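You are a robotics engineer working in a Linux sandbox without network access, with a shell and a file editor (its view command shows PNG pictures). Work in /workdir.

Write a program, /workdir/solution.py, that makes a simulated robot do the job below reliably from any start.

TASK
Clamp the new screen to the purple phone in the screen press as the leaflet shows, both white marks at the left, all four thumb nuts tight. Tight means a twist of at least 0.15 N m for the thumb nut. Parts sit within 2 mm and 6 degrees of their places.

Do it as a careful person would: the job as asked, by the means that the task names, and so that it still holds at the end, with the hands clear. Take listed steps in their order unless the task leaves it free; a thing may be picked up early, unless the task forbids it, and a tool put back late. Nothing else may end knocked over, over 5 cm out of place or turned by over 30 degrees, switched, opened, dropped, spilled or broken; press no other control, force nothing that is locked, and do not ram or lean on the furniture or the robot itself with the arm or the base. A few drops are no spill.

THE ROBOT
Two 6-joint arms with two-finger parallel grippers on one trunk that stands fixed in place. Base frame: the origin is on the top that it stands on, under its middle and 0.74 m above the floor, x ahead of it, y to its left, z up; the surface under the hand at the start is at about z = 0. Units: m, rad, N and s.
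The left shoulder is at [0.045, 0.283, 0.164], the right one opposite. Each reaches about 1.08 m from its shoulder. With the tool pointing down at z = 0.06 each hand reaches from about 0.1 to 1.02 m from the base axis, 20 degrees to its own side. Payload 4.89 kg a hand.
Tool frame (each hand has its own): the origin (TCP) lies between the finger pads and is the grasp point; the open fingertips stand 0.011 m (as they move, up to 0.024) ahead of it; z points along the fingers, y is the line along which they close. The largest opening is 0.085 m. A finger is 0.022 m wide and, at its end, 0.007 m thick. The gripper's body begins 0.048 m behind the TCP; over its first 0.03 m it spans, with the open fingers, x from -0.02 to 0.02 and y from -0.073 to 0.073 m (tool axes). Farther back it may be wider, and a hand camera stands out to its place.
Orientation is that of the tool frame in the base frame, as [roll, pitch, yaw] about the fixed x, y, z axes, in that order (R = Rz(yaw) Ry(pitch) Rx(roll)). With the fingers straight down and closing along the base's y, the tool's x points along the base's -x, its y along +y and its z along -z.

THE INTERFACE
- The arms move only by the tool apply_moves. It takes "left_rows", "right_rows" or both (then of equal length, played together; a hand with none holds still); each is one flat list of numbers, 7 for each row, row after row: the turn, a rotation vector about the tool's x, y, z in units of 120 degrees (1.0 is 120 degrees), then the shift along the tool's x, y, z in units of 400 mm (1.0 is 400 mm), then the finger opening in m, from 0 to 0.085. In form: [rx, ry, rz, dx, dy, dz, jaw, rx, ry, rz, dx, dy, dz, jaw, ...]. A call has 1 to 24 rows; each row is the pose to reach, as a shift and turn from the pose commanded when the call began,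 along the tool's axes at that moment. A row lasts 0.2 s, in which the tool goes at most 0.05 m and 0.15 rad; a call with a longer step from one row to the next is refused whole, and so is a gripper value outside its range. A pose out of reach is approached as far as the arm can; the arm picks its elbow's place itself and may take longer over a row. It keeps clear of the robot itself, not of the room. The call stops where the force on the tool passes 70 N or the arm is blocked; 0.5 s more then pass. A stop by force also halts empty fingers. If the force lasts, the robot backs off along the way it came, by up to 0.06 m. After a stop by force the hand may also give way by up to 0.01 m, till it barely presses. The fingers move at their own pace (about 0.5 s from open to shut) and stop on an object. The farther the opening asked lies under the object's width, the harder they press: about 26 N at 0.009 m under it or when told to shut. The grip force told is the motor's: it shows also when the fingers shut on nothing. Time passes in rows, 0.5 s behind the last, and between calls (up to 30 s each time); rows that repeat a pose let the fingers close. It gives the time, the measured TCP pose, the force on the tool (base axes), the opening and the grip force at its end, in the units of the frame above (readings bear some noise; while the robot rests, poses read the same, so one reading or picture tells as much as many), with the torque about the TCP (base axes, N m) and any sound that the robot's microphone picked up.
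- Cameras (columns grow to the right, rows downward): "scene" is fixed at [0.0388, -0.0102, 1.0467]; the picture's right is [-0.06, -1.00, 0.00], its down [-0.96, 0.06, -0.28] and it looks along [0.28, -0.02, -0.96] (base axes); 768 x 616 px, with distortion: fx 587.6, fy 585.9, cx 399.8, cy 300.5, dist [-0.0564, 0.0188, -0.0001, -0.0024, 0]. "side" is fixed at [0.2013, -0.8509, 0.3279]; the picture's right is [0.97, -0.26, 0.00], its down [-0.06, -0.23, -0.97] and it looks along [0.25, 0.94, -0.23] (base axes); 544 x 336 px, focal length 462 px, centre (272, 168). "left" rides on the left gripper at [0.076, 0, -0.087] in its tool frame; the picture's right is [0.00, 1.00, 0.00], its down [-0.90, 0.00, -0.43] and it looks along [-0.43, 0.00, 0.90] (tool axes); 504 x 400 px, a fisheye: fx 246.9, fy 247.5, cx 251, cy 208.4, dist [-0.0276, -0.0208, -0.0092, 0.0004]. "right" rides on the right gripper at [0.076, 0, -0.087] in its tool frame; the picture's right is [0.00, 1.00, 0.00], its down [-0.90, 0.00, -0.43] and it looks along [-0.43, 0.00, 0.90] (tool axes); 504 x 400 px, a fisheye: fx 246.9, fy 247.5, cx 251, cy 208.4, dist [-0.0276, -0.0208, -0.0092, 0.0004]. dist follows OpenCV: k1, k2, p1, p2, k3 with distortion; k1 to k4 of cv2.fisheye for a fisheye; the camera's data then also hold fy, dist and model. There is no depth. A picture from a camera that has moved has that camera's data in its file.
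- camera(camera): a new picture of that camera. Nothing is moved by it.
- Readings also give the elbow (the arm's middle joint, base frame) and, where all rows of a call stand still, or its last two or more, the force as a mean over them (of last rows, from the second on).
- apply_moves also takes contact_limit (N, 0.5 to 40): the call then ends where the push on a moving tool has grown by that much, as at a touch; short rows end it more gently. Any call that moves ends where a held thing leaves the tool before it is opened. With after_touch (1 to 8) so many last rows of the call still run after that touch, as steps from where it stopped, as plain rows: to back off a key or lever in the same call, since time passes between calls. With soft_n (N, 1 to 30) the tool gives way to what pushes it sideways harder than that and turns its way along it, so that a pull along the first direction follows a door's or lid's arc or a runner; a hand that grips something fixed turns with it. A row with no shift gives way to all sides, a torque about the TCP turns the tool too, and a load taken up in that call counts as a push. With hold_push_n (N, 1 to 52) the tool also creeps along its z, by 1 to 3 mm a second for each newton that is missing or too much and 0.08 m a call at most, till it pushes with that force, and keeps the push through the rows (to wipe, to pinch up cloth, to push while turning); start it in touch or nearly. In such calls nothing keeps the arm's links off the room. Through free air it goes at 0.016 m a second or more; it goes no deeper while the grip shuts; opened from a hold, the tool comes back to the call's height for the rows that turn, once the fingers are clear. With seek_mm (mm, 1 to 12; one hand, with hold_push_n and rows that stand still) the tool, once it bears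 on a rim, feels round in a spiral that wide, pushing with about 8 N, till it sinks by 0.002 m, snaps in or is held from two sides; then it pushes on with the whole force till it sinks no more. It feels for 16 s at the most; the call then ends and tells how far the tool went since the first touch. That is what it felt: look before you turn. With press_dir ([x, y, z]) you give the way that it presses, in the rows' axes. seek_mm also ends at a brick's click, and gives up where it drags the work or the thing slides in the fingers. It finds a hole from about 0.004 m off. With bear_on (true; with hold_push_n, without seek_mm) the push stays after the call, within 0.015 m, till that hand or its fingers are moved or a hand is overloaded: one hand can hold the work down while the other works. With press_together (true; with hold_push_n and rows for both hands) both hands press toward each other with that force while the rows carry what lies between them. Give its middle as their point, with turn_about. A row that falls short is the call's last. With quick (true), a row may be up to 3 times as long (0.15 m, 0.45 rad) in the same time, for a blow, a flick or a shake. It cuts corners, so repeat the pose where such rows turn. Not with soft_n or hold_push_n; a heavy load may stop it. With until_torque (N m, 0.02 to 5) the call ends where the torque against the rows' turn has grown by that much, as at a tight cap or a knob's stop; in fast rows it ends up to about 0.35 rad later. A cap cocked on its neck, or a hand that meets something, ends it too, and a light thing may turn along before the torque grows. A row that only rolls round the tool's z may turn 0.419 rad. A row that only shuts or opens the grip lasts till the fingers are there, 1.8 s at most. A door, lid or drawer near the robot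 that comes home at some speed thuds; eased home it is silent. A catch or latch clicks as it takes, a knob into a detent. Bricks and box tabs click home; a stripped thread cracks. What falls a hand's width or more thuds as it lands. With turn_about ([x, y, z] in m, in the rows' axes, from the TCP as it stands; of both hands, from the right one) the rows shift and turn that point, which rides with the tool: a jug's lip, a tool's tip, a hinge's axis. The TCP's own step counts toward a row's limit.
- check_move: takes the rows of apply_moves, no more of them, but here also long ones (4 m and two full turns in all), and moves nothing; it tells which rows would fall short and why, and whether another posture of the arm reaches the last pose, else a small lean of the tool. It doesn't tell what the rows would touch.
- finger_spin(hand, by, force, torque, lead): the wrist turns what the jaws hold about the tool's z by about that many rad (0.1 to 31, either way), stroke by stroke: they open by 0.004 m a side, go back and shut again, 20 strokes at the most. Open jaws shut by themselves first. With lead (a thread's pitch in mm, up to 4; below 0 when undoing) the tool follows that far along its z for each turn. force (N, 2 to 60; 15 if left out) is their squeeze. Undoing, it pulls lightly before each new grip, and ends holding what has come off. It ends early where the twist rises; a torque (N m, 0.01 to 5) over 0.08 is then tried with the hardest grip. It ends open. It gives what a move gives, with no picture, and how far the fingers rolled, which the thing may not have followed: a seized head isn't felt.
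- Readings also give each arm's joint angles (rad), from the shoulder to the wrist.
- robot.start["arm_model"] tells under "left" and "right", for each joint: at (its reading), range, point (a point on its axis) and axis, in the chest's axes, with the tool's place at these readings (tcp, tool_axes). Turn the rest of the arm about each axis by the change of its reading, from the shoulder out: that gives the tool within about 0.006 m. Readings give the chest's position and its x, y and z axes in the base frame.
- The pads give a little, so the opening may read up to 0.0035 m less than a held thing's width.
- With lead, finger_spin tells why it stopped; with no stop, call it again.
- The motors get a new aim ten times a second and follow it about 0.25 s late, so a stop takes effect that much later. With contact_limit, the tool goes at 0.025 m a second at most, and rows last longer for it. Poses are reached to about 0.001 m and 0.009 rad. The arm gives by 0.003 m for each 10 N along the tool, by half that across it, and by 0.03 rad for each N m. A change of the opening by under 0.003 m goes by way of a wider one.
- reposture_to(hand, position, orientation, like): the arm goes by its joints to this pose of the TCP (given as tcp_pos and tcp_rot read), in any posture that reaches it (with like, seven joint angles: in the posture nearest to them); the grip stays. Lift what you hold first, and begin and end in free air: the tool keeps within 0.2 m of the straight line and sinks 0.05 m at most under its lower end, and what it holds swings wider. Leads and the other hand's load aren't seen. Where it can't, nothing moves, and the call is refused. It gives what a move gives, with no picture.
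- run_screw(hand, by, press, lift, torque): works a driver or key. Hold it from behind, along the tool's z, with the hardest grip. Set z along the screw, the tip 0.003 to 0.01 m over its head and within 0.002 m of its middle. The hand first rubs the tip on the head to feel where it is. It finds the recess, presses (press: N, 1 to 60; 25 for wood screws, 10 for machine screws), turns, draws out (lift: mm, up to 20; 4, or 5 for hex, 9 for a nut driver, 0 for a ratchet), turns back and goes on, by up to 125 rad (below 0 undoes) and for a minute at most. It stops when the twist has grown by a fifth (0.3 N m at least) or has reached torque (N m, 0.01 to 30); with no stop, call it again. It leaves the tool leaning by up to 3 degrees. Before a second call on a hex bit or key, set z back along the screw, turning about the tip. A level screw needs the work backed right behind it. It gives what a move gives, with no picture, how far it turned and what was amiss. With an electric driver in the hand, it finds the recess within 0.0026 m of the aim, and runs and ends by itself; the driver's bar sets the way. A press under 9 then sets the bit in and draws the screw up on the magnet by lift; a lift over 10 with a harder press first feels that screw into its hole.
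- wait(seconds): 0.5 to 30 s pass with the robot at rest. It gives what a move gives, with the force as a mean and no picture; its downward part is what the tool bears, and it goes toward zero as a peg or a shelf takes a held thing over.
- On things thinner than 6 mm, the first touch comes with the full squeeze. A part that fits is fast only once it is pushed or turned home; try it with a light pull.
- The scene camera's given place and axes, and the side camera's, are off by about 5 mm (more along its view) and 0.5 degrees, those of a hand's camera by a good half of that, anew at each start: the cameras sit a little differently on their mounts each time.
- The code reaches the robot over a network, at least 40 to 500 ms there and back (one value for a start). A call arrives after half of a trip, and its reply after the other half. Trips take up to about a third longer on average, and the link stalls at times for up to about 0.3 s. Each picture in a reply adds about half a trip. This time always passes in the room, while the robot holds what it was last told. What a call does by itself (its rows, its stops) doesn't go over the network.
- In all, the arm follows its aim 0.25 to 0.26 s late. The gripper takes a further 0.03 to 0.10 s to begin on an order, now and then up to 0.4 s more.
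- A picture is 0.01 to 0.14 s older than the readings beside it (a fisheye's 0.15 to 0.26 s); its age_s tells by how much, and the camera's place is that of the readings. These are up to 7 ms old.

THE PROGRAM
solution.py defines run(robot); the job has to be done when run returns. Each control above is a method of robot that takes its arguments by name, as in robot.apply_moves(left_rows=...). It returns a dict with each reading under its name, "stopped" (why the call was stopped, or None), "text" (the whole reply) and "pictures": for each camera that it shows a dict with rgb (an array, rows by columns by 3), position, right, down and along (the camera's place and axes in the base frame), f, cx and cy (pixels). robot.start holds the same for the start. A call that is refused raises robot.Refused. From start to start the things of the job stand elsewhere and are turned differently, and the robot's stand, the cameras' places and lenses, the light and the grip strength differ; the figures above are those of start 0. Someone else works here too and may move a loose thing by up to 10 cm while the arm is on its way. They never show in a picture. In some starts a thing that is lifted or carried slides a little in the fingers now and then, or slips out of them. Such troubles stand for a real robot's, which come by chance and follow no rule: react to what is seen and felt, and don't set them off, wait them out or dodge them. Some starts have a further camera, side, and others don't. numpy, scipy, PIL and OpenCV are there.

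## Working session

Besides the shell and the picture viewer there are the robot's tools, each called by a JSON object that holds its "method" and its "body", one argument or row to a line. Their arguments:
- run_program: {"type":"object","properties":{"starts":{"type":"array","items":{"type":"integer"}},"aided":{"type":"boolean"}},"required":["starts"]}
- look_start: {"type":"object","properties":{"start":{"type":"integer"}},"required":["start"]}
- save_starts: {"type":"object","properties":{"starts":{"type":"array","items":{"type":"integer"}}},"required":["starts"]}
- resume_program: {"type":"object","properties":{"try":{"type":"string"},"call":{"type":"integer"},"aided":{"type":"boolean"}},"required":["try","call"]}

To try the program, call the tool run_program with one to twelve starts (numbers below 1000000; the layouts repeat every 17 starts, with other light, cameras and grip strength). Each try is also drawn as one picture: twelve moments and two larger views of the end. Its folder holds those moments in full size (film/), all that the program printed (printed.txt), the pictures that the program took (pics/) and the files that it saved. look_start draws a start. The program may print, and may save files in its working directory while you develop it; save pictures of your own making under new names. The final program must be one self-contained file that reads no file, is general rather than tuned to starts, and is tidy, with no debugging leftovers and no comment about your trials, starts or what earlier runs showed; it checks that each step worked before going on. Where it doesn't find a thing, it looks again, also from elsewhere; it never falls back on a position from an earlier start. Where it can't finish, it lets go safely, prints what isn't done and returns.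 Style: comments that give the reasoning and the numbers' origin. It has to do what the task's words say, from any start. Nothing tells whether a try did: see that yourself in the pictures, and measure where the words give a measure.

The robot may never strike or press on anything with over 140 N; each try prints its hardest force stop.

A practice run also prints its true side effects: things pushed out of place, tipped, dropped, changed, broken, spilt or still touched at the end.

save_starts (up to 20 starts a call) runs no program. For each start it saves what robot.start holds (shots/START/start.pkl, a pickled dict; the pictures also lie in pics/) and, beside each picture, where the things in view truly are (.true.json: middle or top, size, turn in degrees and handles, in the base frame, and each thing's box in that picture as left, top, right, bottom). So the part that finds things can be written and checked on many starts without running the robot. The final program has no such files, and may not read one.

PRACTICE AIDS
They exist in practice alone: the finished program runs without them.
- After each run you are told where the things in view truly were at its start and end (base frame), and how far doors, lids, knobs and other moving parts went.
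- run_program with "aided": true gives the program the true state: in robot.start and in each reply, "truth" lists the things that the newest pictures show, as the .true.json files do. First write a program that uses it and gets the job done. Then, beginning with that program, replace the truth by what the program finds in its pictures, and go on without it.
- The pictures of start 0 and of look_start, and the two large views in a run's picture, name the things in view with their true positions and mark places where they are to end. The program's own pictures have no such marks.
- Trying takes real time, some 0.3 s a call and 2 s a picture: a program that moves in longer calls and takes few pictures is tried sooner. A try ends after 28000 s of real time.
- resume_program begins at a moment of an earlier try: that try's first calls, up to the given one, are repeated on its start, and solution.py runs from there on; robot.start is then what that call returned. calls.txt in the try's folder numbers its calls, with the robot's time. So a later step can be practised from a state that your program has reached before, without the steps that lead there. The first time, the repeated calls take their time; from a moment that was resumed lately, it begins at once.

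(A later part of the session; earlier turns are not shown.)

```bash
cd /workdir && cat src/30_motion.py
```

```text
# --------------------------------------------------------------------------------------
# Moving one arm
# --------------------------------------------------------------------------------------
OPEN = 0.085
CAMERA_AXIS = np.array([-0.43, 0.0, 0.9028])
CAMERA_MOUNT = Pose([0.0762, 0, -0.0867], np.array([[0, 1, 0], np.cross(CAMERA_AXIS, [0, 1, 0]), CAMERA_AXIS]).T)


class Arm:
    def __init__(self, robot, side):
        self.robot, self.side, self.link = robot, side, Linkage(side)
        self.mount = CAMERA_MOUNT
        self.opening = OPEN                         # as last ordered
        self.out = UP                               # the way back from where it has gone down
        self.load = None                            # the held part, in the tool frame
        self.load_seen = None                       # its pose there as the camera gave it
        self.read(robot.start)

    def read(self, reply):
        position, angles, force, self.gap = [
            reply[f'{self.side}_{name}'] for name in ('tcp_pos', 'tcp_rot', 'wrist_force', 'finger_gap')]
        self.tool = Pose(position, Rotation.from_euler('xyz', angles).as_matrix())
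        self.force = np.array(force)
        return reply

    @property
    def config(self):
        return self.link.config(self.tool)

    @property
    def holding(self):
        return self.gap > 0.004

    def play(self, poses, **options):
        """One row for each pose. Rows count from the measured pose, so each call also takes out
        what the joints' friction left over from the last one. Tells why it stopped, if it did."""
        way = [self.tool, *poses]
        stopped = self.send(poses, **options)
        if self.load and not self.holding:
            raise Trouble(f'the {self.load.kind} slipped out of the fingers')
        if stopped and 'blocked' in stopped:        # a link has met something: back the way it came
            reached = np.argmin([np.linalg.norm(pose.p - self.tool.p) for pose in way])
            self.send(way[reached::-1][:4])
            raise Trouble(f'the {self.side} arm was blocked')
        return stopped

    def send(self, poses, **options):
        rows = []
        for pose in poses:
            step = self.tool.inverse() @ pose
            rows += [*turn_of(step.R) / np.radians(120), *step.p / 0.4, self.opening]
        rows = {self.side + '_rows': [float(value) for value in rows]}
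        return self.read(self.robot.apply_moves(**rows, **options))['stopped']

    def slide(self, goal, stride=0.02, **options):
        """A short way in a straight line."""
        shift, spin = goal.p - self.tool.p, turn_of(self.tool.R.T @ goal.R)
        count = int(min(24, max(np.linalg.norm(shift) / stride, np.linalg.norm(spin) / 0.1) + 1))
        return self.play([Pose(self.tool.p + shift * s, self.tool.R @ turn(spin * s))
                          for s in np.arange(1, count + 1) / count], **options)

    def settle(self, goal, within=0.0007):
        """The joints stick, leaving up to 6 mm after a move; a few corrections leave under 1 mm."""
        for gain in (1.0, 0.8, 0.7, 0.6) + (0.8, 0.6) * 3 * (within < 0.0006):
            level = abs((self.tool.p - goal.p)[2]) < max(within, 0.001)
            if level and self.tool.apart(goal) < within and np.abs(turn_of(self.tool.R.T @ goal.R)).max() < 0.01:
                break
            self.slide(self.towards(goal, gain))

    def towards(self, goal, gain=1.0):
        """The aim for a correction. The wrist's joints move in jumps of 0.009 rad, so asking
        for less than half of that would only make them hunt."""
        miss = self.tool.inverse() @ goal
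        spin = turn_of(miss.R)
        return self.tool.nudged(gain * np.r_[miss.p, spin * (np.abs(spin) > 0.006)])

    def set_jaws(self, opening):
        self.opening = opening
        self.play([self.tool] * 2)

    def rest(self):
        """Half a second at rest, which outlasts a picture's age. Gives the mean force."""
        self.read(self.robot.wait(seconds=0.5))
        return self.force


# --------------------------------------------------------------------------------------
# Keeping clear of the room, the trunk and the other arm
# --------------------------------------------------------------------------------------
TRAVEL = 0.115                  # TCP height at which fingers and load clear the finished press
FLOOR = 0.074                   # nothing of the hand or its load dips under this on the way
# The robot refuses poses whose balls come nearer than about this to its own links, its
# other arm and its trunk. The last margin covers the furniture's uncertain place.
OWN_GAP, ARM_GAP, TRUNK_GAP, ROOM_GAP = 0.040, 0.045, 0.012, 0.008
STRIDES = np.array([0.5, 1.0, 1.0, 0.2, 0.2, 0.06])  # what a change of configuration costs


def upright(roll):
    """Waypoints: configurations with the fingers down, to pass through or to wait in."""
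    return corners(np.arange(-1.75, 2.0, 0.35), (0.16, 0.26, 0.38, 0.52), (0.22, 0.34, 0.48, 0.64),
                   [0], [np.pi / 2], [roll])


def carried(opening, load=None):
    """Balls round the hand and what it holds, in the tool frame."""
    if load is None:
        return hand_balls(opening)
    length, width, height = SIZE[load.kind]
    spots = load.pose.out(corners(np.linspace(-0.5, 0.5, 5) * (length - 0.008),
                                  np.array([-0.5, 0.5]) * (width - 0.008), [height / 2]))
    return np.vstack([hand_balls(opening), np.c_[spots, np.full(len(spots), 0.007)]])


class Planner:
    def __init__(self, bench, arms):
        self.bench, self.arms = bench, arms

    def other(self, arm):
        return self.arms[arm is self.arms[0]]

    @staticmethod
    def hand(arm):
        return carried(arm.gap if arm.load else arm.opening, arm.load)

    def body(self, arm):
        centres, radii = arm.link.balls(arm.config, self.hand(arm))
        return centres[0], radii

    def margins(self, arm, configs, hand, both=False):
        """Per configuration, the room left beyond the margins: to the robot itself and to the
        furniture. Unless `both`, the other arm is taken to be out of the way, but for its foot."""
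        configs = np.atleast_2d(configs)
        allowed = np.isfinite(configs).all(1)
        configs = np.nan_to_num(configs)
        centres, radii = arm.link.balls(configs, hand)
        others, other_radii = self.body(self.other(arm))
        count = None if both else Linkage.FOOT
        moving, outer, inner = slice(Linkage.FOOT, None), slice(Linkage.OUTER, None), slice(Linkage.INNER)
        links = slice(Linkage.INNER, -len(hand))
        own = [ball_gap(centres[:, outer], radii[outer], centres[:, inner], radii[inner]) - OWN_GAP,
               ball_gap(centres, radii, others[:count], other_radii[:count]) - ARM_GAP,
               ball_gap(centres, radii, TRUNK[:, :3], TRUNK[:, 3]) - TRUNK_GAP]
        room = [(box.distance(centres[:, moving]) - radii[moving]).min(1) - ROOM_GAP for box in self.bench.furniture]
        room.append((centres[:, links, 2] - radii[links]).min(1) - FLOOR)
        return np.min(own, 0), np.where(allowed & arm.link.in_range(configs), np.min(room, 0), -1.0)

    def slack(self, arm, configs, hand, both=False):
        return np.minimum(*self.margins(arm, configs, hand, both))

    def cost(self, arm, poses, opening, gap=np.inf, load=None):
        """How awkward it is to work at these tool poses, where the hand has that gap to the low
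        things; infinite if it can't be done. The weights make a close shave by 5 mm count as
        much as a lean of a radian or a long way round."""
        configs = np.array([arm.link.config(pose) for pose in poses])
        own, room = self.margins(arm, configs, carried(opening, load))
        # The robot guards against touching itself, so there a near miss is worth a last try.
        if min(room.min(), own.min() + 0.012, own[-1]) < 0:
            return np.inf
        slack = min(own.min(), room.min())
        across = (poses[0].p * arm.link.mirror)[1]              # into the other arm's half
        return (30 * max(0.025 - slack, 0) + 200 * (max(-slack, 0) + max(0.004 - gap, 0))
                + np.arccos(min(-poses[0].R[2, 2], 1)) + 3 * max(across - 0.12, 0)
                + 0.4 * np.linalg.norm((configs[-1] - arm.config) * STRIDES))

    @staticmethod
    def line(arm, start, end):
        """Configurations along a straight line, a row apart: 0.04 m and 0.13 rad at most."""
        count = 1
        while True:
            configs = np.linspace(start, end, count + 1)
            places, axes = arm.link.frames(configs)[-2:]
            turns = np.arccos(np.clip(((axes[1:] * axes[:-1]).sum((1, 2)) - 1) / 2, -1, 1))
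            excess = max(np.linalg.norm(np.diff(places, axis=0), axis=1).max() / 0.04, turns.max() / 0.13)
            if excess <= 1:
                return configs
            count = int(count * excess) + 1

    def passable(self, arm, start, end, hand, both):
        configs = self.line(arm, start, end)
        configs = np.linspace(start, end, 2 * len(configs) - 1)
        slack = self.slack(arm, configs, hand, both)
        places, axes = arm.link.frames(configs)[-2:]
        lowest = (places[:, 2:] + axes[:, 2] @ hand[:, :3].T - hand[:, 3]).min(1)
        # On its way the hand strays by some 8 mm, but a tight start or goal must be left or reached.
        return (slack.min() > min(0.012, slack[0], slack[-1]) - 0.002
                and lowest.min() > min(FLOOR, lowest[0] - 0.002))

    def route(self, arm, goal, both):
        """Configurations to pass on the way to the configuration `goal`, or None. The shortest
        way in hops between waypoints is checked, a blocked hop struck out, and so on."""
        start, hand = arm.config, self.hand(arm)
        if self.slack(arm, goal, hand, both)[0] < 0:
            return None
        if self.passable(arm, start, goal, hand, both):
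            return [start, goal]
        near = corners((-0.2, 0, 0.2), (-0.07, 0, 0.07), (0, 0.08), [0], [0], [0])
        nodes = np.vstack([start + near, goal + near, upright(start[5]), upright(goal[5])])
        nodes = np.vstack([start, goal, nodes[self.slack(arm, nodes, hand, both) > 0.015]])
        lengths = np.linalg.norm((nodes[:, None] - nodes) * STRIDES, axis=-1)
        lengths += 3 * lengths ** 2 + 0.04
        verdicts = {(0, 1): False}

        def clear(i, j):
            if (i, j) not in verdicts:
                verdicts[i, j] = self.passable(arm, nodes[i], nodes[j], hand, both)
            return verdicts[i, j]

        for _ in range(120):
            total, before = dijkstra(lengths, indices=0, return_predecessors=True)
            if np.isinf(total[1]):
                break
            path = [1]
            while path[0]:
                path.insert(0, before[path[0]])
            blocked = next((hop for hop in zip(path, path[1:]) if not clear(*hop)), None)
            if blocked is None:
                short = [0]
                while short[-1] != 1:
                    short.append(next(j for j in path[::-1] if j != short[-1] and clear(short[-1], j)))
                return nodes[short]
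            lengths[blocked] = 0
        return None

    def follow(self, arm, route):
        """Leg by leg, so that the motors' lag cuts no corner."""
        for end in route[1:]:
            while True:
                configs = self.line(arm, arm.config, end)[1:]
                poses = [arm.link.pose(config) for config in configs[:22]]     # under half a turn a call
                stopped = arm.play(poses)
                if stopped or np.linalg.norm(arm.tool.p - poses[-1].p) > 0.02:
                    raise Trouble(f'the {arm.side} arm fell short on its way ({stopped or "out of reach"})')
                if len(configs) <= 22:
                    break

    def refuges(self, arm, centres, radii):
        """Up to four waypoints well away from these balls, best first; none if the arm is so
        already. Its shoulder can't get far, so there a small gap has to do."""
        hand = self.hand(arm)
        spots = upright(arm.config[5])
        spots = np.vstack([arm.config, spots[self.slack(arm, spots, hand) > 0.02]])
        own, own_radii = arm.link.balls(spots, hand)
        inner, outer = slice(Linkage.FOOT, Linkage.INNER), slice(Linkage.INNER, None)
        near, far = np.array([[ball_gap(balls[None, some], own_radii[some], centres, radii)[0]
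                               for some in (inner, outer)] for balls in own]).T
        if near[0] > 0.065 and far[0] > 0.09:
            return []
        merit = (np.minimum(far, 0.22) + 8 * np.minimum(np.minimum(near, far), 0.07)
                 - 0.12 * np.linalg.norm((spots - spots[0]) * STRIDES, axis=1))
        return [spots[k] for k in np.argsort(-merit)[:4] if merit[k] > merit[0] + 0.01]

    def stand_aside(self, arm, centres, radii):
        """Take an arm away from these balls. False if all ways are blocked."""
        spots = self.refuges(arm, centres, radii)
        for spot in spots:
            route = self.route(arm, spot, True)
            if route is not None:
                self.follow(arm, route)
                return True
        return not spots

    def swept(self, arm, route, then=()):
        """The balls of an arm all along a route and at some further tool poses."""
        configs = [np.linspace(a, b, 4)[1:] for a, b in zip(route, route[1:])] + [arm.link.config(p) for p in then]
        centres, radii = arm.link.balls(np.vstack(configs), self.hand(arm))
        return centres.reshape(-1, 3), np.tile(radii, len(centres))

    def travel(self, arm, pose, then=()):
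        """Take an arm to a tool pose, after clearing the other from its way and from the
        poses that it will work at `then`."""
        goal, other = arm.link.config(pose), self.other(arm)
        route = self.route(arm, goal, False)
        if route is not None:
            needed = self.swept(arm, route, then)
            if not self.stand_aside(other, *needed):        # then this arm has to give way first
                self.stand_aside(arm, *self.swept(other, [other.config, self.refuges(other, *needed)[0]]))
                self.stand_aside(other, *needed)
            route = self.route(arm, goal, True)
        if route is None:
            raise Trouble(f'no clear way for the {arm.side} arm')
        self.follow(arm, route)
```

```bash
cd /workdir && cat src/35_grips.py
```

```text
# --------------------------------------------------------------------------------------
# Choosing grips
# --------------------------------------------------------------------------------------
# Height of the shut fingertips over a part's underside: low enough to hold it well, high
# enough to clear what it is set on. The tips are rounded off over 2 mm, so they hold the 2 mm
# screen safely only from below its underside, which its riser allows.
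TIP_HEIGHT = {'phone': 0.0015, 'screen': -0.002, 'pad': 0.0, 'plate': 0.0015,
              'bar': 0.0025, 'buffer': 0.0025, 'nut': 0.003}
SPARE = 0.014                   # of opening: 7 mm on each side of a part
LEANS = (0.0, 0.3, -0.3, 0.55, -0.55, 0.8, -0.8)
# With the tips on the bench, the camera comes near it at the first lean, the wrist at the
# second, and a knuckle at this roll.
LEAN_RANGE, MOST_ROLL = (-0.8, 0.92), 0.75
# Places (x, y, and depth behind the tip) on a finger's pad by which an askew part may be held.
PAD_SPOTS = corners((0, -0.005, 0.005, -0.009, 0.009), [0], (0.007, 0.004, 0.0015))

# A way to take a part. `hold` is the tool's pose in the part's frame, `out` the direction from
# which the hand comes. A grip isn't direct where it can't bring the part to a seat, so that the
# part has to be set down and taken anew.
Grip = namedtuple('Grip', 'cost arm hold out opening direct')
NO_GRIP = Grip(np.inf, None, None, None, None, False)


def opening_for(kind):
    return SIZE[kind][1] + SPARE


def span(kind, hold):
    """A part's size between the fingers: its width, or its height if held by its faces."""
    return SIZE[kind][2 if abs(hold.R[2, 1]) > 0.7 else 1]


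def leans_for(part):
    """Upright fingertips slide over a screen that has fallen flat; their sharp corners bite."""
    return LEANS[3:] if part.kind == 'screen' and part.pose.p[2] < RISER[2] - 0.003 else LEANS


def holds(kind, lean):
    """Holds of a part that lies flat, across its width. A leaning finger holds by its lower
    corner. A bar is light enough to be taken off its middle."""
    headings = np.arange(16) * np.pi / 8 if kind in RINGS else (0, np.pi)
    corner = [-0.007 * np.sign(lean), 0, tip_reach(SIZE[kind][1])]
    height = max(TIP_HEIGHT[kind], -0.0005) + 0.004 * abs(np.sin(lean)) if lean else TIP_HEIGHT[kind]
    for heading, x in itertools.product(headings, (0, 0.025, -0.025) if kind == 'bar' else [0]):
        axes = tool_axes(heading, lean)
        yield Pose([x, 0, height] - axes @ corner, axes)


def askew_axes(part):
    """Tool axes whose closing line runs across a part's width or its faces, and is nearer to
    level than to upright."""
    _, across, up = part.pose.R.T
    lines = [across]
    if part.kind in RINGS:
        level = across if abs(up[2]) > 0.99 else np.cross(UP, up) / np.linalg.norm(np.cross(UP, up))
        lines = [turn(up * k * np.pi / 8) @ level for k in range(8)]
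    for line, sign, lean in itertools.product(lines + [up], (1, -1), (0, 0.35, -0.35, 0.7) + LEAN_RANGE):
        x, y, z = sign * line
        if abs(z) < 0.72:
            yield tool_axes(np.arctan2(x, -y), lean, -np.arcsin(z))


def righting(kind, up):
    """(tilt left over, lean, roll) of the tool's attitude that brings a held part nearest to
    upright; `up` is that part's z axis in the tool frame."""
    options = []
    for x, y, z in [up] if kind in MARKED + ('nut',) else [up, -up]:
        lean = np.clip(np.arctan2(x, -z), *LEAN_RANGE) * (abs(y) < 0.7)
        roll = np.clip(-np.arctan2(y, np.hypot(x, z)), -MOST_ROLL, MOST_ROLL)
        options.append((np.arccos(np.clip(tool_axes(0, lean, roll)[2] @ [x, y, z], -1, 1)), lean, roll))
    return min(options)


def alike(kind, pose):
    """The poses in which a part is as good as in this one."""
    count = 12 if kind in RINGS else 1 if kind in MARKED else 2
    return [pose @ Pose.flat(0, 0, 0, 2 * np.pi * k / count) for k in range(count)]


def steepest(axes):
    """The direction nearest to straight up in which open fingers slide off a part."""
    direction = UP - axes[2, 1] * axes[:, 1]
    return direction / np.linalg.norm(direction)


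def headroom(pose, load=None):
    """How far the tool is under the height at which it travels; a tilted load may hang low."""
    balls = carried(0.07, load)
    return max(TRAVEL - pose.p[2], FLOOR + 0.012 - (pose.out(balls[:, :3])[:, 2] - balls[:, 3]).min())


def way_up(pose, direction=UP, load=None):
    """Poses from this one along a direction up to the travelling height."""
    length = max(headroom(pose, load), 0.02) / direction[2]
    return [pose.moved(direction * length * share) for share in (0, 0.3, 0.65, 1)]


def all_round(pose):
    """A tool pose at other turns about its own axis, as when it spins a nut."""
    return [pose @ Pose.flat(0, 0, 0, angle) for angle in (-np.pi / 2, np.pi / 2, np.pi)]


def hand_gap(places, axes, opening, boxes):
    """For each place of the TCP, the least gap between the hand and these boxes."""
    hand = hand_balls(opening)
    balls = places[..., None, :] + hand[:, :3] @ axes.T
    near = [box for box in boxes if box.distance(places).min() < 0.17]
    return np.min([box.distance(balls) - hand[:, 3] for box in near] or [np.ones(balls.shape[:-1])], (0, -1))


class Chooser:
    """Picks the arm and the tool poses that leave the most room."""

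    def __init__(self, bench, planner):
        self.bench, self.planner = bench, planner
        self.failed = []                            # (arm, tool pose) of grips that didn't work

    def above(self, foot, but=None):
        """The low things that fingers could meet beside a part standing at this height."""
        return [box for box in self.bench.low_things(but) if box.top > foot + 0.0025]

    @contextmanager
    def trying(self, arm, pose):
        """Holds any trouble within against this grip, so that the next try takes another."""
        try:
            yield
        except Trouble:
            self.failed.append((arm, pose))
            raise

    def failures(self, arm, pose):
        return sum(other is arm and tried.apart(pose) < 0.02 and np.linalg.norm(turn_of(tried.R.T @ pose.R)) < 0.5
                   for other, tried in self.failed)

    def pick_cost(self, arm, part, hold, low):
        pose, opening = part.pose @ hold, opening_for(part.kind)
        gap = hand_gap(pose.p, pose.R, opening, low)
        if part.examined and gap < -0.001:
            return np.inf
        return (self.planner.cost(arm, way_up(pose, -pose.R[:, 2]), opening, gap) + self.failures(arm, pose)
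                + 20 * abs(hold.p[0]) * (part.kind == 'bar'))

    def place_cost(self, arm, load, pose, low):
        tool, opening = pose @ load.pose.inverse(), span(load.kind, load.pose.inverse()) + SPARE
        return self.planner.cost(arm, way_up(tool, UP, load), opening, hand_gap(tool.p, tool.R, opening, low), load)

    def placing(self, arm, load, seats):
        """(cost, seat) of the best of these places for a held part."""
        options = [(np.inf, None)]
        for seat in seats:
            low = self.above(seat.p[2])
            options += [(self.place_cost(arm, load, pose, low), pose) for pose in alike(load.kind, seat)]
        return min(options, key=lambda option: option[0])

    def picking(self, part, seats, choices=None):
        """The best grip of a part that lies flat, with one of the first so many leans."""
        best, low, level = NO_GRIP, self.above(part.pose.p[2], part), not self.bench.straddles(part)
        for lean, arm in itertools.product(leans_for(part)[:choices], self.planner.arms):
            if abs(lean) > best.cost:
                break
            options = sorted(((self.pick_cost(arm, part, hold, low), hold) for hold in holds(part.kind, lean)),
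                             key=lambda option: option[0])
            for cost, hold in options[:1 if part.kind in RINGS else None]:
                if cost < best.cost:
                    # A nut can only be spun upright, and a tilted part would jam on its stud.
                    square = level and (part.kind != 'nut' or lean == 0)
                    onward = self.placing(arm, Part(part.kind, hold.inverse()), seats)[0] if square else np.inf
                    if cost + min(onward, 3) < best.cost:
                        out = -part.pose.R @ hold.R[:, 2]
                        best = Grip(cost + min(onward, 3), arm, hold, out, opening_for(part.kind), onward < 3)
        return best

    def rescuing(self, part):
        """The best grip of a part that lies askew or in a tight place: clear of all around it,
        well on the pads, near the part's middle, and leaning so that the wrist can right it."""
        kind, centre = part.kind, middle(part.kind, part.pose)
        things = self.bench.low_things(part) + [Box(self.bench.frame, (-1, 1), (-1, 1), (-1, 0))]
        itself = [part.box] * (kind not in RINGS)
        along = np.repeat([0] if kind in RINGS else np.linspace(-0.045, 0.045, 7), len(PAD_SPOTS))
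        pads = np.resize(PAD_SPOTS, (len(along), 3))
        best = NO_GRIP
        for axes in askew_axes(part):
            size, out = span(kind, part.pose.inverse() @ Pose(centre.p, axes)), steepest(axes)
            tilt = righting(kind, axes.T @ centre.R[:, 2])[0]
            places = centre.out(np.outer(along, [1, 0, 0])) + (pads * [-1, 1, 1] - [0, 0, tip_reach(size)]) @ axes.T
            # A slab that is turned over ends on its far end, and must not fall against the hand.
            wanted = -0.045 * np.sign(axes[:, 2] @ centre.R[:, 0]) * (kind in SLABS and tilt > 0.8)
            weakness = 60 * abs(pads[:, 0]) + 150 * (0.007 - pads[:, 2]) + (60 if wanted else 12) * abs(along - wanted)
            shut = hand_gap(places, axes, size, things)
            for spare in (SPARE, SPARE / 2):
                way = places + np.linspace(0, 0.045, 6)[:, None, None] * out
                gaps = np.minimum(hand_gap(way, axes, size + spare, things + itself).min(0), shut)
                # A part that is let go past the upright falls back as it was.
                costs = (weakness + 3 * tilt + 2 * (tilt > 1.5) + 50 * (SPARE - spare)
                         + np.where(gaps < -0.002, np.inf, 200 * np.maximum(0.002 - gaps, 0)))
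                pose = Pose(places[costs.argmin()], axes)
                for arm in self.planner.arms if costs.min() < best.cost else ():
                    cost = costs.min() + self.failures(arm, pose) + self.planner.cost(arm, way_up(pose, out), size + spare)
                    if cost < best.cost:
                        best = Grip(cost, arm, part.pose.inverse() @ pose, out, size + spare, False)
        return best

    def dragging(self, part):
        """(arm, tool pose, shift) for pulling a part that can't be gripped into the open, with the
        shut fingertips on its top; or None. Neither it nor the hand should meet anything."""
        (length, width, height), centre = SIZE[part.kind], middle(part.kind, part.pose)
        things = self.bench.low_things(part)
        body = corners(np.linspace(-0.5, 0.5, 9) * length, np.linspace(-0.45, 0.45, 4) * width, [0])
        body = centre.out(body[outside(body[:, 0], body[:, 1], part.kind) < 0])
        angles, shares = np.arange(16) * np.pi / 8, np.linspace(0, 1, 7)[:, None, None]
        shifts = np.vstack([np.c_[np.cos(angles), np.sin(angles), 0 * angles] * d for d in (0.03, 0.06, 0.09, 0.12)])
        ways = body[:, None, None] + shares * shifts
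        rubbing = np.any([box.distance(ways) < 0 for box in things], 0).mean((0, 1))
        room = np.min([box.distance(ways[:, -1] * [1, 1, 0]) for box in things[2:] + self.bench.furniture], (0, 1))
        costs = 100 * rubbing + 150 * np.maximum(0.02 - room, 0) + 8 * np.linalg.norm(shifts, axis=1)
        rise = min(height / 2 / max(abs(centre.R[2, 2]), 1e-3), width / 2)
        touches = centre.out(np.outer((0, 0.25, -0.25), [length * (part.kind not in RINGS), 0, 0])) + rise * UP
        best = (np.inf, None)
        for k, arm, heading, lean in itertools.product(np.argsort(costs)[:5], self.planner.arms,
                                                       np.arange(4) * np.pi / 2, (0, 0.35, -0.35)):
            axes = tool_axes(centre.yaw + heading, lean)
            places = touches - axes[:, 2] * tip_reach(0)
            gaps = hand_gap(places + shares * shifts[k], axes, 0.0, things).min(0)
            extra = costs[k] + 300 * np.maximum(-gaps, 0) + 10 * np.linalg.norm(touches - touches[0], axis=1)
            pose = Pose(places[extra.argmin()], axes)
            if extra.min() + abs(lean) < best[0]:
                cost = (extra.min() + self.failures(arm, pose)
                        + self.planner.cost(arm, [pose.moved(shifts[k])] + way_up(pose), 0.0))
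                best = min(best, (cost, (arm, pose, shifts[k])), key=lambda option: option[0])
        return best[1]

    def resting_place(self, arm, seats):
        """(release, rest): the pose at which the arm lets its load go, as nearly upright as the
        wrist allows, and the one in which it should come to lie. From there some arm can take it
        upright to a seat. An upright slab goes on a free riser, anything else on a bare spot."""
        bench, load, length = self.bench, arm.load, SIZE[arm.load.kind][0]
        tilt, lean, roll = righting(load.kind, load.pose.R[:, 2])
        hand = hand_balls(span(load.kind, load.pose.inverse()) + SPARE)
        xs, ys = bench.region()
        spots = corners(np.arange(xs[0] + 0.15, xs[1], 0.025), np.arange(*ys, 0.025), [0])
        room = np.min([box.distance(spots) for box in bench.low_things() + bench.furniture], 0)
        spots = spots[room > length / 2 + 0.025]
        order = np.linalg.norm(spots - bench.press.p, axis=1) + 0.5 * np.linalg.norm(spots - arm.tool.p, axis=1)
        # (spot, how much lower the ground is under the fingers, headings of the tool, extra cost)
        places = [(spot + RISER[2] * UP, RISER[2] - SIZE['mat'][2], (-np.pi / 2, np.pi / 2), 0.0)
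                  for spot in sorted(bench.risers, key=lambda spot: np.linalg.norm(spot - arm.tool.p))
                  if load.kind in SLABS and tilt < 0.1 and all(part.box.distance(spot) > 0.035 for part in bench.loose)]
        places += [(spot, 0.0, np.arange(8) * np.pi / 4, 2.0 * bool(places)) for spot in spots[np.argsort(order)[:180:3]]]
        best = (np.inf, None, None)
        for spot, below, headings, extra in places:
            if best[0] < extra + 1.5 + np.hypot(lean, roll):
                break
            options, low = [], self.above(spot[2])
            for heading in headings:
                axes = tool_axes(heading, lean, roll)
                held = Part(load.kind, Pose([0, 0, 0], axes) @ load.pose)
                lowest = min(held.box.corners[:, 2].min(), (hand[:, :3] @ axes[2] - hand[:, 3]).min() + below - 0.001)
                # Let go at a tilt, a long part comes down about its lower end.
                ends = held.box.centre.p - held.pose.R[:, 2] * length / 2 * np.tan(min(tilt, 1.6) / 2)
                release = held.pose.moved(spot - [*ends[:2], lowest])
                options.append((extra + self.place_cost(arm, load, release, low), release))
            cost, release = min(options, key=lambda option: option[0])
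            if cost < best[0]:
                rest = Pose.flat(*spot, np.arctan2(-release.R[0, 1], release.R[1, 1]))
                onward = self.picking(Part(load.kind, rest), seats, 1)
                if onward.direct and cost + onward.cost < best[0]:
                    best = (cost + onward.cost, release, rest)
        return best[1:]

    def viewpoints(self, point, distance, arms):
        """(cost, arm, tool pose) with the point that far along the tool's axis, best first."""
        options = []
        for arm, heading, lean in itertools.product(arms, np.arange(8) * np.pi / 4, (0.0, 0.35, -0.35, 0.7)):
            axes = tool_axes(heading, lean)
            pose = Pose(point - axes[:, 2] * distance / np.cos(lean), axes)
            options.append((self.planner.cost(arm, [pose], OPEN), arm, pose))
        return sorted((option for option in options if np.isfinite(option[0])), key=lambda option: option[0])

    def stations(self, spot, arm):
        """(cost, arm, tool pose) for views of a spot on the bench from up to three sides."""
        chosen = []
        for option in self.viewpoints(np.r_[spot[:2], 0.02], 0.10, [arm]):
            if len(chosen) < 3 and all(abs(wrap(option[2].yaw - pose.yaw)) > 1.3 for _, _, pose in chosen):
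                chosen.append(option)
        return chosen
```

```bash
cd /workdir && cat src/37_sight.py
```

```text
# --------------------------------------------------------------------------------------
# Looking
# --------------------------------------------------------------------------------------
# How far a pose may differ from its guess (shifts, then turns, in the part's axes).
HELD = (0.002, 0.0002, 0.0006, 0.005, 0.015, 0.004)     # the pads fix it across its width
SLID = (0.008, 0.0005, 0.004, 0.02, 0.2, 0.01)
SEATED = (0.002, 0.002, 0.0005, 1e-5, 1e-5, 0.005)
THREADED = (0.0007, 0.0007, 0.003, 1e-5, 1e-5, 1e-5)
PRESS_AT_REST = (0.0015, 0.0015, 1e-5, 1e-5, 1e-5, 0.012)
# Of its edges, over 0.6 agree where a part is, and under 0.35 where it isn't. A seated buffer's
# are blurred by the red bar, but nothing else is yellow.
PRESENT, BUFFER_PRESENT = 0.5, 0.3


def held_pose(view, kind, guess, carried):
    """(pose, share) of a part in the fingers: near the guess, unless a pose farther off fits
    clearly better. A ring is too small to tell its tilt, or a shift along the fingers from one
    across them. So it is sought across them after they have shut, which may push it that way,
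    and along them after it has been carried."""
    def fit(spread, reaches):
        if kind not in RINGS:
            return measure([view], kind, guess, spread, reaches=reaches)
        spread = (0.0004, spread[1], spread[0]) if carried else (*spread[:2], 0.0006)
        x, share = fit_edges(kind, [view], lambda _, x: view.pose.inverse() @ guess.moved(view.tool.R @ x),
                             spread, None, reaches)
        return guess.moved(view.tool.R @ x), share

    near, far = fit(HELD, (8, 5, 3, 2, 2)), fit(SLID, (12, 8, 5, 3, 2, 2))
    return far if far[1] > near[1] + 0.15 else near


class Cameras:
    def __init__(self, robot, arms):
        self.robot, self.arms = robot, {arm.side: arm for arm in arms}
        self.names = [name for name in ('scene', 'left', 'right') if name in robot.start['pictures']]
        self.shifts = {}                            # corrections of the fixed camera's place
        self.beige = {}

    def view(self, name, picture):
        """The picture with the robot's own body masked out."""
        arm = self.arms.get(name)
        view = View(picture, arm, arm and arm.tool)
        view.given = view.given.moved(self.shifts.get(name, 0))
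        balls = [TRUNK]
        for other in self.arms.values():
            centres, radii = other.link.balls(other.config, hand_balls(other.gap))
            balls.append(np.c_[centres[0], radii][:Linkage.OUTER if other is arm else None])
        fingers = [arm.tool.out(solid) for solid in finger_solids(arm.gap)] if arm else []
        view.hidden = view.masked([ball[:3] + ball[3] * BALL_SKIN for ball in np.vstack(balls)] + fingers)
        self.beige[name] = view.balance(self.beige.get(name))
        return view

    def look(self, name):
        self.arms.get(name, self.arms['left']).rest()
        return self.view(name, self.robot.camera(camera=name)['pictures'][name])

    def find_bench(self, views):
        """The bench as placed by the mats, or None. A view may take one mat for the other, so
        the views vote; the hands' nearer cameras count most and set the fixed one right."""
        seen = [(name, score * (3 if view.arm else 1), pose) for name, view in views.items()
                for score, pose in match(view, 'mats', (0.15, 0.5), (-0.45, 0.45), 0.0, least=0.3)]
        groups = [[other for other in seen if other[2].apart(one[2]) < 0.03] for one in seen]
        group = max(groups, key=lambda group: (len(group), sum(weight for _, weight, _ in group)), default=[])
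        if len(group) < 2:
            return None
        centre = np.average([pose.p for _, _, pose in group], 0, [weight for _, weight, _ in group])
        for name, _, pose in group:
            if name not in self.arms:
                self.shifts[name] = centre - pose.p
                views[name].given = views[name].given.moved(centre - pose.p)
        return Bench(Pose(centre), find_leaflet(views.values(), Pose(centre)))


class Lookout:
    """Keeps what is known of the bench up to date, moving the hands' cameras as needed."""

    def __init__(self, cameras, chooser):
        self.cameras, self.chooser = cameras, chooser
        self.bench, self.planner = chooser.bench, chooser.planner
        self.label_known = False
        self.last_seen = {}                         # where to begin a search for each kind
        self.doubts = {}                            # kinds that may lie askew, with spots to examine

    def spots(self, near):
        """A spot, then a dozen more that cover the worktop, the nearest first."""
        (x0, x1), (y0, y1) = self.bench.region()
        grid = corners(np.linspace(x0 + 0.15, x1 - 0.11, 3), np.linspace(y0 + 0.13, y1 - 0.13, 4), [0])
        return [near * [1, 1, 0], *grid[np.argsort(np.linalg.norm(grid - near, axis=1))]]

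    def inwards(self, spot):
        """Where to stand for a spot: over it, else ever nearer to the mats."""
        return [spot + share * (self.bench.frame.p - spot) for share in (0, 0.15, 0.3, 0.6)]

    def sweep(self, near):
        """Yields ever more views of the worktop: the fixed camera's, now that the arms stand
        elsewhere, then the hands' from 0.3 m up or more, beginning round the point `near`."""
        yield self.cameras.look('scene'), None
        for spot in self.spots(near):
            options = (self.chooser.viewpoints(stand, height, self.planner.arms)
                       for stand in self.inwards(spot) for height in (0.22, 0.32))
            for _, arm, pose in next(filter(None, options), [])[:1]:
                self.planner.travel(arm, pose)
                yield self.cameras.look(arm.side), spot

    def circle(self, stations):
        views = []
        for _, arm, pose in stations:
            arm.opening = OPEN
            self.planner.travel(arm, pose)
            views.append(self.cameras.look(arm.side))
        return views

    def surround(self, spot):
        """Close views of a spot from at least two sides, if there are such."""
        for stand in self.inwards(spot * [1, 1, 0]):
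            stations = min((self.chooser.stations(stand, arm) for arm in self.planner.arms),
                           key=lambda chosen: sum(cost - 3 for cost, _, _ in chosen))
            if len(stations) > 1:
                return self.circle(stations)
        return []

    # ---- the press ----
    def find_press(self, views):
        """The press's rough pose from these views, else from further ones."""
        found = [self.bench.spot_press(view, hidden=self.bench.clutter_mask(view)) for view in views]
        further = (self.bench.spot_press(view) for view, _ in self.sweep(self.bench.frame.p))
        best = max(filter(None, found), key=lambda one: one[0], default=None) or next(filter(None, further), None)
        if best is None:
            raise Trouble("the press can't be found")
        self.bench.press = best[1]

    def press_near(self, view, hidden=None):
        """The press's rough pose, if its shape shows within 0.13 m of its last place."""
        last = self.bench.press
        found = self.bench.spot_press(view, last.p, 0.13, hidden)
        return found and Pose.flat(*found[1].p, last.yaw + wrap(found[1].yaw - last.yaw, np.pi))

    def track_press(self, view, load=None):
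        """Measure the press anew. It stands loose, so where its edges aren't near their last
        place, its shape is sought farther off."""
        bench, last = self.bench, self.bench.press
        kind = 'filled press' if bench.fitted else 'press'
        covers = [Part(part.kind, last @ part.pose) for part in bench.fitted if part.kind not in SLABS]
        covers += [Part(load.kind, view.tool @ load.pose)] if load else []
        hidden = view.masked([Box.standing(part.pose, np.add(SIZE[part.kind], [0.004, 0.004, 0])).corners
                              for part in covers])
        pose, share = measure([view], kind, last, PRESS_AT_REST, hidden)
        guess = self.press_near(view, hidden) if share < 0.6 else None
        if guess:
            pose, share = max((pose, share), measure([view], kind, guess, LYING, hidden), key=lambda fit: fit[1])
        if share < 0.45:
            raise Trouble("the press doesn't show where it was")
        bench.press = pose

    def calibrate(self, arm):
        """View the empty press from three sides. That sets the arm's camera right, and the first
        time it also tells on which side the press's label is."""
        views = self.circle(self.chooser.stations(self.bench.press.p, arm))
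        if len(views) < 2:                          # this arm can only fetch parts for the other
            return
        for view in views:
            self.bench.press = self.press_near(view) or self.bench.press
        press, share = calibrate(arm, views, self.bench.press)
        if share < 0.5:
            raise Trouble(f"the {arm.side} camera's views of the press don't agree")
        contrast = 1.0 if self.label_known else sum(label_contrast(view, press) for view in views)
        if abs(contrast) < 0.05:
            raise Trouble("the press's label doesn't show")
        self.bench.press, self.label_known = press if contrast > 0 else press @ HALF_TURN, True
        for view in views:
            self.bench.notice(view, press.p, 0.17)

    # ---- loose parts ----
    def sightings(self, kind, near):
        """Yields the loose parts of this kind, the best seen first, then those that further
        views show."""
        views, told = self.sweep(near), []
        while True:
            parts = [part for part in self.bench.loose
                     if part.kind == kind and all(part.pose.apart(pose) > 0.03 for pose in told)]
            if parts:
                best = max(parts, key=lambda part: part.score)
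                told.append(best.pose)
                yield best
                continue
            view, spot = next(views, (None, None))
            if view is None:
                return
            self.bench.notice(view, spot, np.inf if spot is None else 0.26)

    def doubt(self, kind, spot):
        """Note a spot near which a part may lie askew. From then on, one look from above isn't
        trusted for any part of that kind."""
        self.doubts.setdefault(kind, []).append(spot)

    def candidate(self, kind):
        """The loose part of this kind to take next; it is searched for if none is known."""
        near = self.last_seen.get(kind, self.bench.press.p)
        parts = self.sightings(kind, near)
        if kind in self.doubts:
            leads = self.doubts[kind]
            spots = itertools.chain((leads.pop() for _ in range(len(leads))), (part.pose.p for part in parts),
                                    self.spots(self.bench.press.p))
            parts = (self.examine(kind, spot) for spot in spots)
        part = next(filter(None, parts), None)
        if part is None:
            self.doubt(kind, near)
            raise Trouble(f"a {kind} can't be found")
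        return part

    def locate(self, arm, part):
        """Measure a part from close by. It may have been moved by 0.1 m since it was seen."""
        view, kind = self.cameras.look(arm.side), part.kind
        self.bench.notice(view, part.pose.p, 0.13)
        near = [other for other in self.bench.loose if other.kind == kind and other.pose.apart(part.pose) < 0.18]
        found = min(near, key=lambda other: other.pose.apart(part.pose), default=None)
        if found is None:
            raise Trouble(f'the {kind} is no longer where it was seen')
        found.pose, share = measure([view], kind, found.pose)
        if kind in MARKED:
            found.pose, share = marked_way(kind, [view], found.pose)
        if share < PRESENT and found.pose.apart(part.pose) < 0.03:
            self.doubt(kind, found.pose.p)
            raise Trouble(f"the {kind}'s edges aren't those of one that lies flat")
        return found

    def recognise(self, kind, views, spot):
        """The loose parts of this kind that the views show near a spot, however they lie. A real
        one scores 1.3 or more unless it is half hidden; each grip that failed on it counts against it."""
        bench, parts = self.bench, []
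        for view in views:                          # the leaflet has pictures of all the parts
            view.hidden = bench.clutter_mask(view)
        for fit, rough in search(kind, views, spot, 0.16)[:COUNT[kind] + 3]:
            # No small part lies inside the nest's black walls, the stack or another part.
            solids = [part.box for part in parts] + bench.press_boxes(studs=False) * (kind not in SLABS)
            centre = middle(kind, rough)
            if fit < (0.38 if kind in SLABS else 0.52) or any(box.distance(centre.p) < 0 for box in solids):
                continue
            ground = max(bench.ground(centre.out([x * SIZE[kind][0], 0, 0])) for x in (-0.3, 0, 0.3))
            pose, share, steady = pin_down(kind, views, rough, ground)
            if kind in MARKED and steady:
                marked, mark_share = marked_way(kind, views, pose)
                pose = marked if mark_share > 0.35 else flipped(kind, pose)
            centre = middle(kind, pose)
            misses = sum(tried.apart(centre) < 0.02 for _, tried in self.chooser.failed)
            part = Part(kind, pose, fit + share - 0.1 * misses, 0.0)
            part.askew = not steady or pose.R[2, 2] < 0.99
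            if share > 0.45 and part.score > 1.1 and all(box.distance(centre.p) > SIZE[kind][2] / 2 - 0.003 for box in solids):
                parts.append(part)
        return parts

    def examine(self, kind, spot):
        """Look all round a spot for parts of this kind. Gives the one to take first: of those
        well seen an askew one, or the nearest. One far off is looked at again from close by."""
        bench, found = self.bench, []
        for _ in range(2):
            views, centre = self.surround(spot), Pose(spot)
            if not views:
                break
            for view in views if centre.apart(bench.press) < 0.16 else ():
                with suppress(Trouble):             # what fell may have moved the press, or hide it
                    self.track_press(view)
            for seat in bench.seats(kind) if centre.apart(bench.press) < 0.12 else ():
                part = Part(kind, seat)
                part.seen, share = self.seated(views, part)
                if share > (BUFFER_PRESENT if kind == 'buffer' else 0.6) and part.seen.apart(seat) < 0.003:
                    bench.fitted.append(part)
                    raise Trouble(f'the {kind} is in its place after all')
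            found = sorted(self.recognise(kind, views, spot),
                           key=lambda part: (part.score < 1.3, not part.askew, part.pose.apart(centre)))
            bench.loose = found + [old for old in bench.loose if (old.kind != kind or old.pose.apart(centre) > 0.1)
                                   and all(old.pose.apart(new.pose) > 0.015 for new in found)]
            if not found or found[0].pose.apart(centre) < 0.06:
                break
            spot = found[0].pose.p
        for part in found[:1]:
            part.examined = True
            return part
        return None

    # ---- parts in the hand and in the press ----
    def note_load(self, arm):
        """See how the part looks in the fingers before it is lifted. This close, the camera is
        off by a millimetre, so later pictures count only by how they differ from this one."""
        pose, share = held_pose(self.cameras.look(arm.side), arm.load.kind, arm.tool @ arm.load.pose, False)
        arm.load_seen = arm.tool.inverse() @ pose if share > 0.4 else arm.load.pose
        if np.linalg.norm(arm.load_seen.p - arm.load.pose.p) > 0.003:   # the fingers pushed it
            arm.load.pose = arm.load_seen

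    def check_load(self, arm):
        """Measure whether the part has slid in the fingers, and the press under it."""
        view = self.cameras.look(arm.side)
        pose, share = held_pose(view, arm.load.kind, arm.tool @ arm.load_seen, True)
        seen = arm.tool.inverse() @ pose
        slide = arm.load_seen.inverse() @ seen
        if share > 0.4 and (np.linalg.norm(slide.p) > 0.0008 or np.linalg.norm(turn_of(slide.R)) > 0.025):
            arm.load.pose, arm.load_seen = arm.load.pose @ slide, seen
        self.track_press(view, arm.load)

    def seated(self, views, part):
        """(pose in the press's frame, share) of a part in its seat. A seated screen's edges can't
        be told from the phone's rim. Its mark can be measured, but the phone has one in the same
        place, so it counts only where the rest of the phone's print is covered."""
        guess, spread = self.bench.press @ part.pose, SEATED
        if part.kind == 'nut':                      # it may be anywhere along its 5.4 mm of thread
            guess, spread = guess.moved(0.002 * UP), THREADED
        model = 'screen mark' if part.kind == 'screen' else part.kind
        pose, share = measure(views, model, guess, spread, reaches=(5, 3, 2, 2))
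        if part.kind == 'screen' and (share < 0.65 or self.seated(views, self.bench.fitted[0])[1] > PRESENT):
            share = 0.0
        return self.bench.press.inverse() @ pose, share

    def verify(self, arm, part):
        """See that a part which was felt to go home is there now that the hand has left it.
        One that doesn't show counts as loose again."""
        view = self.cameras.look(arm.side)
        self.track_press(view)
        part.seen, share = self.seated([view], part)
        if share < (BUFFER_PRESENT if part.kind == 'buffer' else PRESENT):
            self.bench.fitted.remove(part)
            self.chooser.failed.append((arm, arm.tool))
            self.doubt(part.kind, self.bench.press.out(part.pose.p))
            raise Trouble(f"the {part.kind} doesn't show in its place")
        if part.kind == 'phone' and part.seen.apart(part.pose) < 0.0015:
            part.pose = Pose.flat(*np.clip(part.seen.p[:2], -0.0005, 0.0005), SEAT['phone'])
```

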